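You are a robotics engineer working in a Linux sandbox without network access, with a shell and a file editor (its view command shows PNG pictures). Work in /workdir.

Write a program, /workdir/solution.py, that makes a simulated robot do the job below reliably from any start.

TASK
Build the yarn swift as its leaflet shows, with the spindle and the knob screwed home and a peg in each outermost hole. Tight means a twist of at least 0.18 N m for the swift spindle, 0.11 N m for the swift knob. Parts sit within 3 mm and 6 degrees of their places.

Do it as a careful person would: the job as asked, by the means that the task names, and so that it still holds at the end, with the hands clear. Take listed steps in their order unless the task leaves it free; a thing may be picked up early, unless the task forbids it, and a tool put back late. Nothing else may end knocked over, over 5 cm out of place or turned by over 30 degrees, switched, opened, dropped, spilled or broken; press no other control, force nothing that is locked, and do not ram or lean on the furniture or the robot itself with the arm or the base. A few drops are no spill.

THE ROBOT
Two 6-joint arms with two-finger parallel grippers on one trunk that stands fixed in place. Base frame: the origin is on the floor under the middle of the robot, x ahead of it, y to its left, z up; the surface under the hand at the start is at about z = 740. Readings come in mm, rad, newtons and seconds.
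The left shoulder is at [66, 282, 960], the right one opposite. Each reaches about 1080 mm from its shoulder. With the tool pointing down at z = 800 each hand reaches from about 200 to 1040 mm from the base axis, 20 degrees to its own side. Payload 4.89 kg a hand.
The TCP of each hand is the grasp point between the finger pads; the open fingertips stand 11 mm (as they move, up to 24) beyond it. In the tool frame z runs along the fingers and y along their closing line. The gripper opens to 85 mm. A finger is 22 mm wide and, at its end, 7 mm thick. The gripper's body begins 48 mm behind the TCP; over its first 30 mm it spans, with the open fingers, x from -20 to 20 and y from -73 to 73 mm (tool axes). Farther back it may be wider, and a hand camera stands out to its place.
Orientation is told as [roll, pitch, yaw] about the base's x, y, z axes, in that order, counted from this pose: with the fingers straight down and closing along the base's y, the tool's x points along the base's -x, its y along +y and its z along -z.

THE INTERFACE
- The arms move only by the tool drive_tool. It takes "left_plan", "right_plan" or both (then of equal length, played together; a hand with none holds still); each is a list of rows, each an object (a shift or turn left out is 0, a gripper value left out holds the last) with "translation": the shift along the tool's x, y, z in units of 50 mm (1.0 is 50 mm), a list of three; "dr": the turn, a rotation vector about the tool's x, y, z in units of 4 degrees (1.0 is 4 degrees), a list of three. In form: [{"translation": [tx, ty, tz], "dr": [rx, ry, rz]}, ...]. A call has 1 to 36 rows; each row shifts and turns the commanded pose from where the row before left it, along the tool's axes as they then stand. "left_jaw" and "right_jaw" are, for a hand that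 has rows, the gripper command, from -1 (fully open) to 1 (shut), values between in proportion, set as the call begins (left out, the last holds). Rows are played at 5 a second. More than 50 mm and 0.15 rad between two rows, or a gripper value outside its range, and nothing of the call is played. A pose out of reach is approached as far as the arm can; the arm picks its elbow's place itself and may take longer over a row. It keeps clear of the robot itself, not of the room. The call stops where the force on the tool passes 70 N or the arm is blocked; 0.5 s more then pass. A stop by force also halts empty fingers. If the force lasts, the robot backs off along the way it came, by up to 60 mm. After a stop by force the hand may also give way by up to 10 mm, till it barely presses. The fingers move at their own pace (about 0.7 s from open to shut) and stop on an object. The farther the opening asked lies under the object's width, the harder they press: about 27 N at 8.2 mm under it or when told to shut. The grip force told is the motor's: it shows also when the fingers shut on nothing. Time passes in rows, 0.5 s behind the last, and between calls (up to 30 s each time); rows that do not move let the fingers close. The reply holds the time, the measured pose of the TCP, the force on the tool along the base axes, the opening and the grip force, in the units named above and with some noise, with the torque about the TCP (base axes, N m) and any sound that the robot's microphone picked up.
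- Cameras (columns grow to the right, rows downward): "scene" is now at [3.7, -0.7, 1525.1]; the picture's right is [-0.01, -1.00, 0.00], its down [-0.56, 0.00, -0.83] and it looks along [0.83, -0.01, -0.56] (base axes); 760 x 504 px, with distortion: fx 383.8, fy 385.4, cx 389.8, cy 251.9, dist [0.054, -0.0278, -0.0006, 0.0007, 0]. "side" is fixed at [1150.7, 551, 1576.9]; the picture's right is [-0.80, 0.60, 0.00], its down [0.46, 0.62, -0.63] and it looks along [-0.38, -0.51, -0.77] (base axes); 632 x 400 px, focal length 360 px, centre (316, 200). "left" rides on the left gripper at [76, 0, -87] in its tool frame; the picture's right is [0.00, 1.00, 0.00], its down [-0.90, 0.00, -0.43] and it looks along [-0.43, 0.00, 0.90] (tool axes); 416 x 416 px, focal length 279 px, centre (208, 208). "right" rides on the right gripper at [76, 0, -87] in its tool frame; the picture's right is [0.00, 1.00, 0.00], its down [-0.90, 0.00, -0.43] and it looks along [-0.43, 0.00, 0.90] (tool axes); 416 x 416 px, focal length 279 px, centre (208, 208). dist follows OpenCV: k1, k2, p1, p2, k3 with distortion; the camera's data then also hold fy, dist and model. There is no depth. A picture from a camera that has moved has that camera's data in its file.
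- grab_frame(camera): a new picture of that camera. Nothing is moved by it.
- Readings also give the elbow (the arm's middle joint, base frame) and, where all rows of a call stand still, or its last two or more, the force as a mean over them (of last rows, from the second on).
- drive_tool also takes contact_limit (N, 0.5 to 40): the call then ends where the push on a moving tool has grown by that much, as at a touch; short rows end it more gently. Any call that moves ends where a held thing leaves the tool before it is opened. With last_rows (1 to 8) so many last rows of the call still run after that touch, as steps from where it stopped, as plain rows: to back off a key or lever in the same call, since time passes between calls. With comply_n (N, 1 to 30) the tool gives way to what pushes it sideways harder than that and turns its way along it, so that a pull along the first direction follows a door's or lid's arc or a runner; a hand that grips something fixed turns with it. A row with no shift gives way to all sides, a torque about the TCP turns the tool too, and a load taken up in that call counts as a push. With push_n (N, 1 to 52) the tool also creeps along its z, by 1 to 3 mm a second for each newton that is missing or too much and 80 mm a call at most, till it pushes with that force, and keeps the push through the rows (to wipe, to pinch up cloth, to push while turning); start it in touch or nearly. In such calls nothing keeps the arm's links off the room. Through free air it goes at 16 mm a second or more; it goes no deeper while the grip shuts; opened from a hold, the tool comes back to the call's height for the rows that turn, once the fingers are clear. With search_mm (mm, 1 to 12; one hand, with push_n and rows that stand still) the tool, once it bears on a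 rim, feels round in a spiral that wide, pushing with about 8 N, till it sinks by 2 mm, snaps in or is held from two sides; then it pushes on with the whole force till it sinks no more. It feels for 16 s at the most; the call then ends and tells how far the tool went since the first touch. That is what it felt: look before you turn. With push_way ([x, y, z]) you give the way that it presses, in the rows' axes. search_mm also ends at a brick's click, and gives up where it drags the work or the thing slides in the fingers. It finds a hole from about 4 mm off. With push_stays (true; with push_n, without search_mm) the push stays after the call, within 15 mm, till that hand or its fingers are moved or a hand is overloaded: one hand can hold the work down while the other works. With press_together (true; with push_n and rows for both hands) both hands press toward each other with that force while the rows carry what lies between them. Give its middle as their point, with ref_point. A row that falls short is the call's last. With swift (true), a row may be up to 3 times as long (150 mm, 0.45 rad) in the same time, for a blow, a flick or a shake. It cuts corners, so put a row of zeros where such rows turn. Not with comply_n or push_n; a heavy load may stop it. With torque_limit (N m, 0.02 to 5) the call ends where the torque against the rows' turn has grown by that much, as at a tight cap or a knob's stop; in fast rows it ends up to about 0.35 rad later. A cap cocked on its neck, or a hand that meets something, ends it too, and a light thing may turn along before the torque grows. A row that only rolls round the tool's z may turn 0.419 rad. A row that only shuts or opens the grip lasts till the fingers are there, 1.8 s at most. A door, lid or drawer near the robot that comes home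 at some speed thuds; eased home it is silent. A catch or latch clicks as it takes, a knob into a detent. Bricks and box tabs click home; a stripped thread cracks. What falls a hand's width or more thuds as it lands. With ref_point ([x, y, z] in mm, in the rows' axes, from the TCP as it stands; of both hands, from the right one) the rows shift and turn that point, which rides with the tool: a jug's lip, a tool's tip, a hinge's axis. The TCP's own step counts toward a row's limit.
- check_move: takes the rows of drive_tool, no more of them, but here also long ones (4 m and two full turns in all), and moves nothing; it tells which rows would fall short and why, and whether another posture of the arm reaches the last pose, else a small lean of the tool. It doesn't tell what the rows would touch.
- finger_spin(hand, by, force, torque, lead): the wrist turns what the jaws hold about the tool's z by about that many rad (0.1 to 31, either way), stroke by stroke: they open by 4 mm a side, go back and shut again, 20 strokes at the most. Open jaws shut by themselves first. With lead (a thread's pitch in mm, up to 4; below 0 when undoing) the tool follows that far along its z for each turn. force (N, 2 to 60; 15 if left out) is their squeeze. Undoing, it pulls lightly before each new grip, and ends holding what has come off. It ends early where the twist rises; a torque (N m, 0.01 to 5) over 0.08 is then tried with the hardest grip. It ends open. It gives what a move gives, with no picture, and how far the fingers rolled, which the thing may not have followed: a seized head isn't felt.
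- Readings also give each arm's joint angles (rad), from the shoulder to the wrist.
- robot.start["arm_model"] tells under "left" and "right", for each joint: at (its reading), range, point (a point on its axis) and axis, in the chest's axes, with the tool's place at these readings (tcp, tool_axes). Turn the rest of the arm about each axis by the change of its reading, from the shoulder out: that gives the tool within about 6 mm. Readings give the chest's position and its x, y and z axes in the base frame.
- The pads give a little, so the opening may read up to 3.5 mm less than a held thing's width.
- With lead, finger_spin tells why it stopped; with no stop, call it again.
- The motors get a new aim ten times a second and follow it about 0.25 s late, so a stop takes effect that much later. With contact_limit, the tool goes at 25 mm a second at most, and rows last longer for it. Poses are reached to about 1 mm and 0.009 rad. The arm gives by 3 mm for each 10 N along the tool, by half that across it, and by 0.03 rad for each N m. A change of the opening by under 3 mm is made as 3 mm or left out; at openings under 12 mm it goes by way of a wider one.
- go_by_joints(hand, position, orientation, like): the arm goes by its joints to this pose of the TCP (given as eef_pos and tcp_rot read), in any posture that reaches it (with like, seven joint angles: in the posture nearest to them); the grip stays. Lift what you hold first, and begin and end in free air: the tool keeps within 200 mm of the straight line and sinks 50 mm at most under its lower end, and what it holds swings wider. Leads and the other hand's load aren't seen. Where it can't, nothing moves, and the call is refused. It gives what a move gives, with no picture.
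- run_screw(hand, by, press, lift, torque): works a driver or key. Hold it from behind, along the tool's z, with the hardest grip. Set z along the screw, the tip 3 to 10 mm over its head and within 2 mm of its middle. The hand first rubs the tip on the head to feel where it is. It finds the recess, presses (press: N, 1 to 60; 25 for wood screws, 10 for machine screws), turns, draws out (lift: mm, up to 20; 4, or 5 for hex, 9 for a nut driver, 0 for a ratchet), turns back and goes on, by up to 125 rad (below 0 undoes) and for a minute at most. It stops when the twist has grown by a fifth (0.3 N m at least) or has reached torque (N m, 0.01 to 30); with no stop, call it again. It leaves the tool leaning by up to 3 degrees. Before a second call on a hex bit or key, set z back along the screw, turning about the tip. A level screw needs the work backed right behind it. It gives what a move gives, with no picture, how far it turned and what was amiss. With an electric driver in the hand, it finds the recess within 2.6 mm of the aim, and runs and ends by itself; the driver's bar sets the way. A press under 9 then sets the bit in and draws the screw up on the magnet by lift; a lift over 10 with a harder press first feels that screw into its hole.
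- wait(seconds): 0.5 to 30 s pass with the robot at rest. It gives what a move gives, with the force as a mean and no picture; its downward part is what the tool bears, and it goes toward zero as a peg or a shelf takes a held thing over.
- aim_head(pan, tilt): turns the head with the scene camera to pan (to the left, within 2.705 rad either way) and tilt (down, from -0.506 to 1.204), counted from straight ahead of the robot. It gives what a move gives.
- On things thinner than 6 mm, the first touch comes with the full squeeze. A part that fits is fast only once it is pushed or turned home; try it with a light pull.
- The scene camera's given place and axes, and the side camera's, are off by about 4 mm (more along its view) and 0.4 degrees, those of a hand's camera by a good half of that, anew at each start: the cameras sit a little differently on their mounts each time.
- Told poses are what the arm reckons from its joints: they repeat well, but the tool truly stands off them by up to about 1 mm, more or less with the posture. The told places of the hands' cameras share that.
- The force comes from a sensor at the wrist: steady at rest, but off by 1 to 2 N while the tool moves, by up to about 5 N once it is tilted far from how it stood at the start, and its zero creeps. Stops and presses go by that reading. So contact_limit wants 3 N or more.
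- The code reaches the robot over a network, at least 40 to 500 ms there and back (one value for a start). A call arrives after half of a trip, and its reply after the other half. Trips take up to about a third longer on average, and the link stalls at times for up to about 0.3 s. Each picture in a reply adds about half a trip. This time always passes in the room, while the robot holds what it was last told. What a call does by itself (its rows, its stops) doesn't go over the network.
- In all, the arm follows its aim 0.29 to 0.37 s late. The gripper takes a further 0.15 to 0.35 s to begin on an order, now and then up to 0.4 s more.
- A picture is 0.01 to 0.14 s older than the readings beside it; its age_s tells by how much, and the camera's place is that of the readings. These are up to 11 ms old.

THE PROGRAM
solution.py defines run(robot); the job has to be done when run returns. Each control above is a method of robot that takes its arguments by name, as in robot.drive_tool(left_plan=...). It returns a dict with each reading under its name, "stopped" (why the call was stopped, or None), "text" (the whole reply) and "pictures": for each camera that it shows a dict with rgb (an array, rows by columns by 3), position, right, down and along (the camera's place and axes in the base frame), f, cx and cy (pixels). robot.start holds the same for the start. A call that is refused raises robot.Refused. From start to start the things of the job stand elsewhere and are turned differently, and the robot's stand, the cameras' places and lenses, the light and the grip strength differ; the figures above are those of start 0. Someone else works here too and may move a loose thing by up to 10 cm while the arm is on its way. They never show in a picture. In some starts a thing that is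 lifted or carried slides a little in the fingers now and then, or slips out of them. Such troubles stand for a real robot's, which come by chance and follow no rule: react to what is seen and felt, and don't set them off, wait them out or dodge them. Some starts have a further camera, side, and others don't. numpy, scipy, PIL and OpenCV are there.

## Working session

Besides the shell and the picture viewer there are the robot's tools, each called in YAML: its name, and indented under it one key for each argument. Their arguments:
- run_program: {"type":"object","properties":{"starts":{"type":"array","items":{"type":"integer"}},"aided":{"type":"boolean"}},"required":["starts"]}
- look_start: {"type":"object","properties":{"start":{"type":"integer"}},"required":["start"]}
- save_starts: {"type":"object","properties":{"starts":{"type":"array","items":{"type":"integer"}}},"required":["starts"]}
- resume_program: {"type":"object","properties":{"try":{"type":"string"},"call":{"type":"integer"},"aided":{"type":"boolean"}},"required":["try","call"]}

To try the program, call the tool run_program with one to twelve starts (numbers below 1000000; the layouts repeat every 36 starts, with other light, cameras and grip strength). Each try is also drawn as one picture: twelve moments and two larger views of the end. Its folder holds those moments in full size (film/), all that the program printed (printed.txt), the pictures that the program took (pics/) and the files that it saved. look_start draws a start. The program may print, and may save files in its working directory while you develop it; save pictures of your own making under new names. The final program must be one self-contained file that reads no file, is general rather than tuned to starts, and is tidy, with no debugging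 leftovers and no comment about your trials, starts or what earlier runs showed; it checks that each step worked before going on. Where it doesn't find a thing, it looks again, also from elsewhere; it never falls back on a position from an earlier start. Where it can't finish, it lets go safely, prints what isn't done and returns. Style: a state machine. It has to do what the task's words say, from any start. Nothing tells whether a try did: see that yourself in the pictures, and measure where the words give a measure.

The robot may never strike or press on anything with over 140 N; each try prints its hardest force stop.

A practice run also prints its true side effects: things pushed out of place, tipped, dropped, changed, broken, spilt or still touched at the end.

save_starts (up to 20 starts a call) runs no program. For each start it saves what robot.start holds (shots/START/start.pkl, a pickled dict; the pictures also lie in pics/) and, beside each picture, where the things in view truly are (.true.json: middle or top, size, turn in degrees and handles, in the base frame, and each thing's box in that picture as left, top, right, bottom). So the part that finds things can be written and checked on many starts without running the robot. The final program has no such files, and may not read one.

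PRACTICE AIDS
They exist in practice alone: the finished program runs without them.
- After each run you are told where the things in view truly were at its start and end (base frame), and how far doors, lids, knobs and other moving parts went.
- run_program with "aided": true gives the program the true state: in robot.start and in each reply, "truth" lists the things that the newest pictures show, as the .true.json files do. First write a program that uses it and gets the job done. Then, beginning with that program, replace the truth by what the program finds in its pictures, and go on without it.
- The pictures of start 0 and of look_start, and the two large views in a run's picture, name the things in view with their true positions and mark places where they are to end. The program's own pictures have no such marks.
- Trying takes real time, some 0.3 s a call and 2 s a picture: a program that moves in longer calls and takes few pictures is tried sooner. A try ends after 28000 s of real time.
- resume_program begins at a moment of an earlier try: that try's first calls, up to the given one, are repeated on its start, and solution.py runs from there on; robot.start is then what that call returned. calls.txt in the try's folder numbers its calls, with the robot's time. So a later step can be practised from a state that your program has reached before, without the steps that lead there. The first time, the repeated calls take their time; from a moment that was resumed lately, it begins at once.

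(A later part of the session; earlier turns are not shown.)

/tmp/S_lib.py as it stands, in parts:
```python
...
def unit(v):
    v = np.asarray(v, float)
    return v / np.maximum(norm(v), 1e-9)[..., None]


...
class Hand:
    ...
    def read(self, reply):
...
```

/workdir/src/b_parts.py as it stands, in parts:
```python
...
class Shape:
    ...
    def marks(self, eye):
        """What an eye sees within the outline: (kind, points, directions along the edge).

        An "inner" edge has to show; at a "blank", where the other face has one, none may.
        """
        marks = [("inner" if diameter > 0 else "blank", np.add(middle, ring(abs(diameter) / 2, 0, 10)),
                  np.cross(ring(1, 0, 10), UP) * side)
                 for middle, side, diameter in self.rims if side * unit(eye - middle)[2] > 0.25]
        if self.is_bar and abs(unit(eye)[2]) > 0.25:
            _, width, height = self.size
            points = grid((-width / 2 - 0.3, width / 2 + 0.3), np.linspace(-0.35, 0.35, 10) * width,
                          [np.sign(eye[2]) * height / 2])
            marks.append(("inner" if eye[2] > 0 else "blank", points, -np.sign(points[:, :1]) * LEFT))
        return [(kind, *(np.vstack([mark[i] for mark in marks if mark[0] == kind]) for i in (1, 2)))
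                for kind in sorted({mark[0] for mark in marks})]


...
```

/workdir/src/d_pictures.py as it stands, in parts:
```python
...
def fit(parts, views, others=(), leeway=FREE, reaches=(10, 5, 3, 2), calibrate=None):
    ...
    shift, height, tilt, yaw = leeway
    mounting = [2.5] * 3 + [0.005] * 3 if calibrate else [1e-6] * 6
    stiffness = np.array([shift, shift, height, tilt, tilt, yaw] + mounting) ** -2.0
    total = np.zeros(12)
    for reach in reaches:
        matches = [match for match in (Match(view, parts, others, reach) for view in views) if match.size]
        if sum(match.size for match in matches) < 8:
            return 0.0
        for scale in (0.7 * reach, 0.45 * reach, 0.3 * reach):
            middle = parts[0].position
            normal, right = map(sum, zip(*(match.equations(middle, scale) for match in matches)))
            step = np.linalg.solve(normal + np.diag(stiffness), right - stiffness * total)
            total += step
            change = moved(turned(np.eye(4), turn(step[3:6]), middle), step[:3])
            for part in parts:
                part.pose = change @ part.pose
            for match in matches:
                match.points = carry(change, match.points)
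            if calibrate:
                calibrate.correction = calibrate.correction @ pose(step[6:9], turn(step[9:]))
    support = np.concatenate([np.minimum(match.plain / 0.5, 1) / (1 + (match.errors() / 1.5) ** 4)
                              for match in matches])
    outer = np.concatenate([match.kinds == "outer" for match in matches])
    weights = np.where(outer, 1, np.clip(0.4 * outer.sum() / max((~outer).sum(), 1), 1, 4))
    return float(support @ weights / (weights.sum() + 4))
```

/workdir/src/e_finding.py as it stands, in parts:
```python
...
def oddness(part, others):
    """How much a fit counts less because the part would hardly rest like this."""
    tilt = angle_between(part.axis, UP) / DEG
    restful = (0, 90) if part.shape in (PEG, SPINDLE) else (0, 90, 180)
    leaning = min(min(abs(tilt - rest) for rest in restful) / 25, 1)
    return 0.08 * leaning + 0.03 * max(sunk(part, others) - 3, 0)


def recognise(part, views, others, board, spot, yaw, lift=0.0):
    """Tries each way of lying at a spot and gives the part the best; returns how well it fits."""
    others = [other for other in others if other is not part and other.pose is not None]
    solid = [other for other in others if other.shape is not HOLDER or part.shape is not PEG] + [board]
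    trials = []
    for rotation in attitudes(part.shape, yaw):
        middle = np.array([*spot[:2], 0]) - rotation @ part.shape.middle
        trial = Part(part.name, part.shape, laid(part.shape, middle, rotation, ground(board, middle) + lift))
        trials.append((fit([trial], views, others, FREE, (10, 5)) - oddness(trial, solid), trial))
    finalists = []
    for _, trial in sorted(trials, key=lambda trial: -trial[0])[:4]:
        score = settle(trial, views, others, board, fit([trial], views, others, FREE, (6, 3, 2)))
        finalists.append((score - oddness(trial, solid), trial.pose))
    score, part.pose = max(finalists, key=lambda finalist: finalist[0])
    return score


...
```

View /workdir/view/m.png

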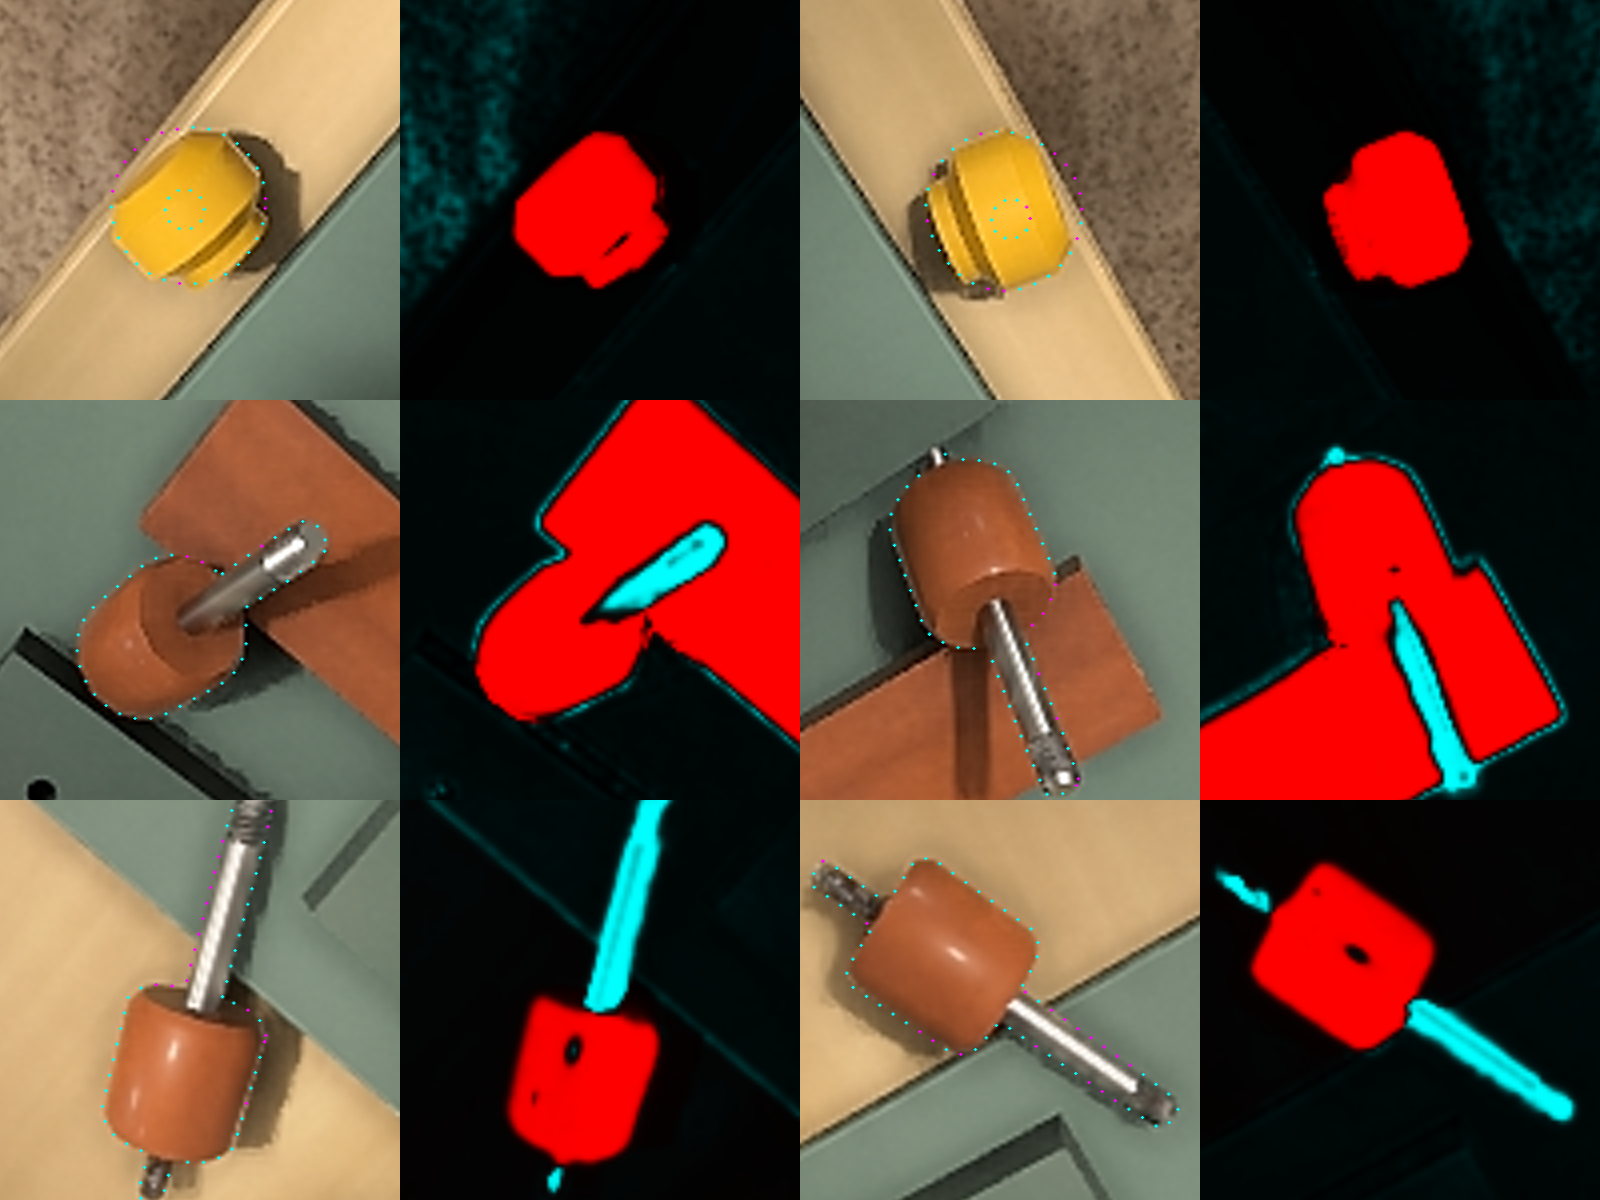

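```bash
cd /workdir; python - <<'E'
s=open('/workdir/src/b_parts.py').read()
s=s.replace("if side * unit(eye - middle)[2] > 0.25]","if side * unit(eye - middle)[2] > 0.5]").replace("abs(unit(eye)[2]) > 0.25","abs(unit(eye)[2]) > 0.5")
open('/workdir/src/b_parts.py','w').write(s)
s=open('/workdir/src/d_pictures.py').read()
s=s.replace('''    weights = np.where(outer, 1, np.clip(0.4 * outer.sum() / max((~outer).sum(), 1), 1, 4))
    return float(support @ weights / (weights.sum() + 4))
''','''    marks = (support[~outer].sum() + 3) / ((~outer).sum() + 3)
    return float(support[outer].sum() / (outer.sum() + 3) * (0.65 + 0.35 * marks))
''')
s=s.replace("for scale in (0.7 * reach, 0.45 * reach, 0.3 * reach):","for scale in (0.9 * reach, 0.6 * reach, 0.4 * reach):")
open('/workdir/src/d_pictures.py','w').write(s)
s=open('/workdir/src/e_finding.py').read()
s=s.replace("FREE, (10, 5)) - oddness","FREE, (10, 8, 4)) - oddness").replace("FREE, (6, 3, 2)))","FREE, (6, 4, 3, 2)))")
s=s.replace("return 0.08 * leaning","return 0.06 * leaning")
open('/workdir/src/e_finding.py','w').write(s)
E
python dev/t_find.py | cut -c1-330
```

```text
== 1 board 0.92 [-0.9 -0.2  0.3]
 | foot 0.97 e1 | cross 0.90 e1 | arm 0.96 e2 | arm 0.99 e2 | peg 0.89 e2 | peg 0.90 e2 | peg 0.84 e2 | peg 0.85 e3 | spindle 0.82 e1 t87/90 | washer 0.93 e2 | washer 0.94 e1 | knob 0.88 e2 t99/90 | holder 1.00 e1 12.1s
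close | foot 0.87 e1 | spindle 0.90 e2 | washer 0.89 e1 | washer 0.91 e2 | knob 0.90 e1 t84/90
== 12 board 0.93 [-1.3 -0.   0.5]
 | foot 0.82 e1 | cross 0.96 e3 | arm 0.86 e1 | arm 0.98 e1 | peg 0.85 e3 | peg 0.84 e3 | peg 0.89 e3 | peg 0.85 e3 | spindle 0.69 e4 t39/44 | washer 0.88 e1 | washer 0.88 e1 | knob 0.84 e5 t80/90 | holder 1.00 e2 11.2s
close | foot 0.90 e1 | spindle 0.80 e2 | washer 0.88 e1 | washer 0.89 e1 | knob 0.87 e2 t80/90
== 13 board 0.85 [-0.1 -1.2  0. ]
 | foot 0.97 e1 | cross 0.81 e0 | arm 0.96 e1 | arm 0.99 e1 | peg 0.80 e3 | peg 0.84 e5 | peg 0.83 e4 | peg 0.91 e2 | spindle 0.82 e2 | washer 0.94 e1 | washer 0.92 e0 | knob 0.85 e3 t4/0 | holder 1.00 e0 11.7s
close | foot 0.88 e1 | spindle 0.87 e1 | washer 0.85 e1 | washer 0.88 e1 | knob 0.90 e1
== 17 board 0.86 [-1.5 -0.8  0.6]
 | foot 0.95 e1 | cross 0.84 e2 | arm 0.99 e1 | arm 0.97 e1 | peg 0.83 e3 | peg 0.84 e3 | peg 0.83 e3 | peg 0.82 e3 | spindle 0.76 e3 | washer 0.89 e2 | washer 0.88 e1 | knob 0.89 e3 t0/5 | holder 1.00 e2 12.4s
close | foot 0.87 e1 | spindle 0.80 e2 | washer 0.90 e2 | washer 0.88 e1 | knob 0.91 e2
== 19 board 0.78 [ 0.  -1.7  0.1]
 | foot 0.98 e1 | cross 0.67 e1 | arm 0.98 e2 | arm 0.99 e2 | peg 0.88 e3 | peg 0.86 e3 | peg 0.90 e3 | peg 0.86 e3 | spindle 0.82 e1 | washer 0.95 e1 | washer 0.95 e1 | knob 0.86 e1 | holder 1.00 e1 12.9s
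close | foot 0.72 e1 | spindle 0.87 e2 | washer 0.89 e2 | washer 0.90 e2 | knob 0.93 e1
== 23 board 0.89 [-0.2  0.6  0.3]
 | foot 0.97 e1 | cross 0.88 e1 | arm 0.99 e1 | arm 0.95 e1 | peg 0.84 e2 | peg 0.88 e2 | peg 0.89 e2 | peg 0.87 e2 | spindle 0.79 e2 t93/90 | washer 0.91 e1 | washer 0.93 e1 t180/0 | knob 0.93 e1 | holder 1.00 e1 12.0s
close | foot 0.86 e1 | spindle 0.84 e1 | washer 0.76 e0 | washer 0.91 e1 | knob 0.89 e1
== 27 board 0.84 [-1.  -0.   0.6]
 | foot 0.98 e1 | cross 0.82 e1 | arm 0.97 e2 | arm 0.98 e2 | peg 0.85 e3 | peg 0.86 e3 | peg 0.82 e4 | peg 0.86 e4 | spindle 0.66 e28 t6/90 | washer 0.85 e1 | washer 0.93 e2 | knob 0.77 e1 | holder 1.00 e1 11.2s
close | foot 0.87 e1 | washer 0.92 e2 | washer 0.89 e1 | knob 0.87 e1
== 5 board 0.87 [ 0.8 -1.9  0.3]
 | foot 0.99 e1 | cross 0.87 e2 | arm 0.95 e2 | arm 0.98 e2 | peg 0.89 e2 | peg 0.89 e2 | peg 0.83 e3 | peg 0.86 e3 | spindle 0.85 e2 | washer 0.92 e1 | washer 0.81 e2 | knob 0.94 e1 | holder 1.00 e1 11.6s
close | foot 0.89 e2 | spindle 0.90 e3 | washer 0.92 e1 | washer 0.78 e2 | knob 0.93 e1
```

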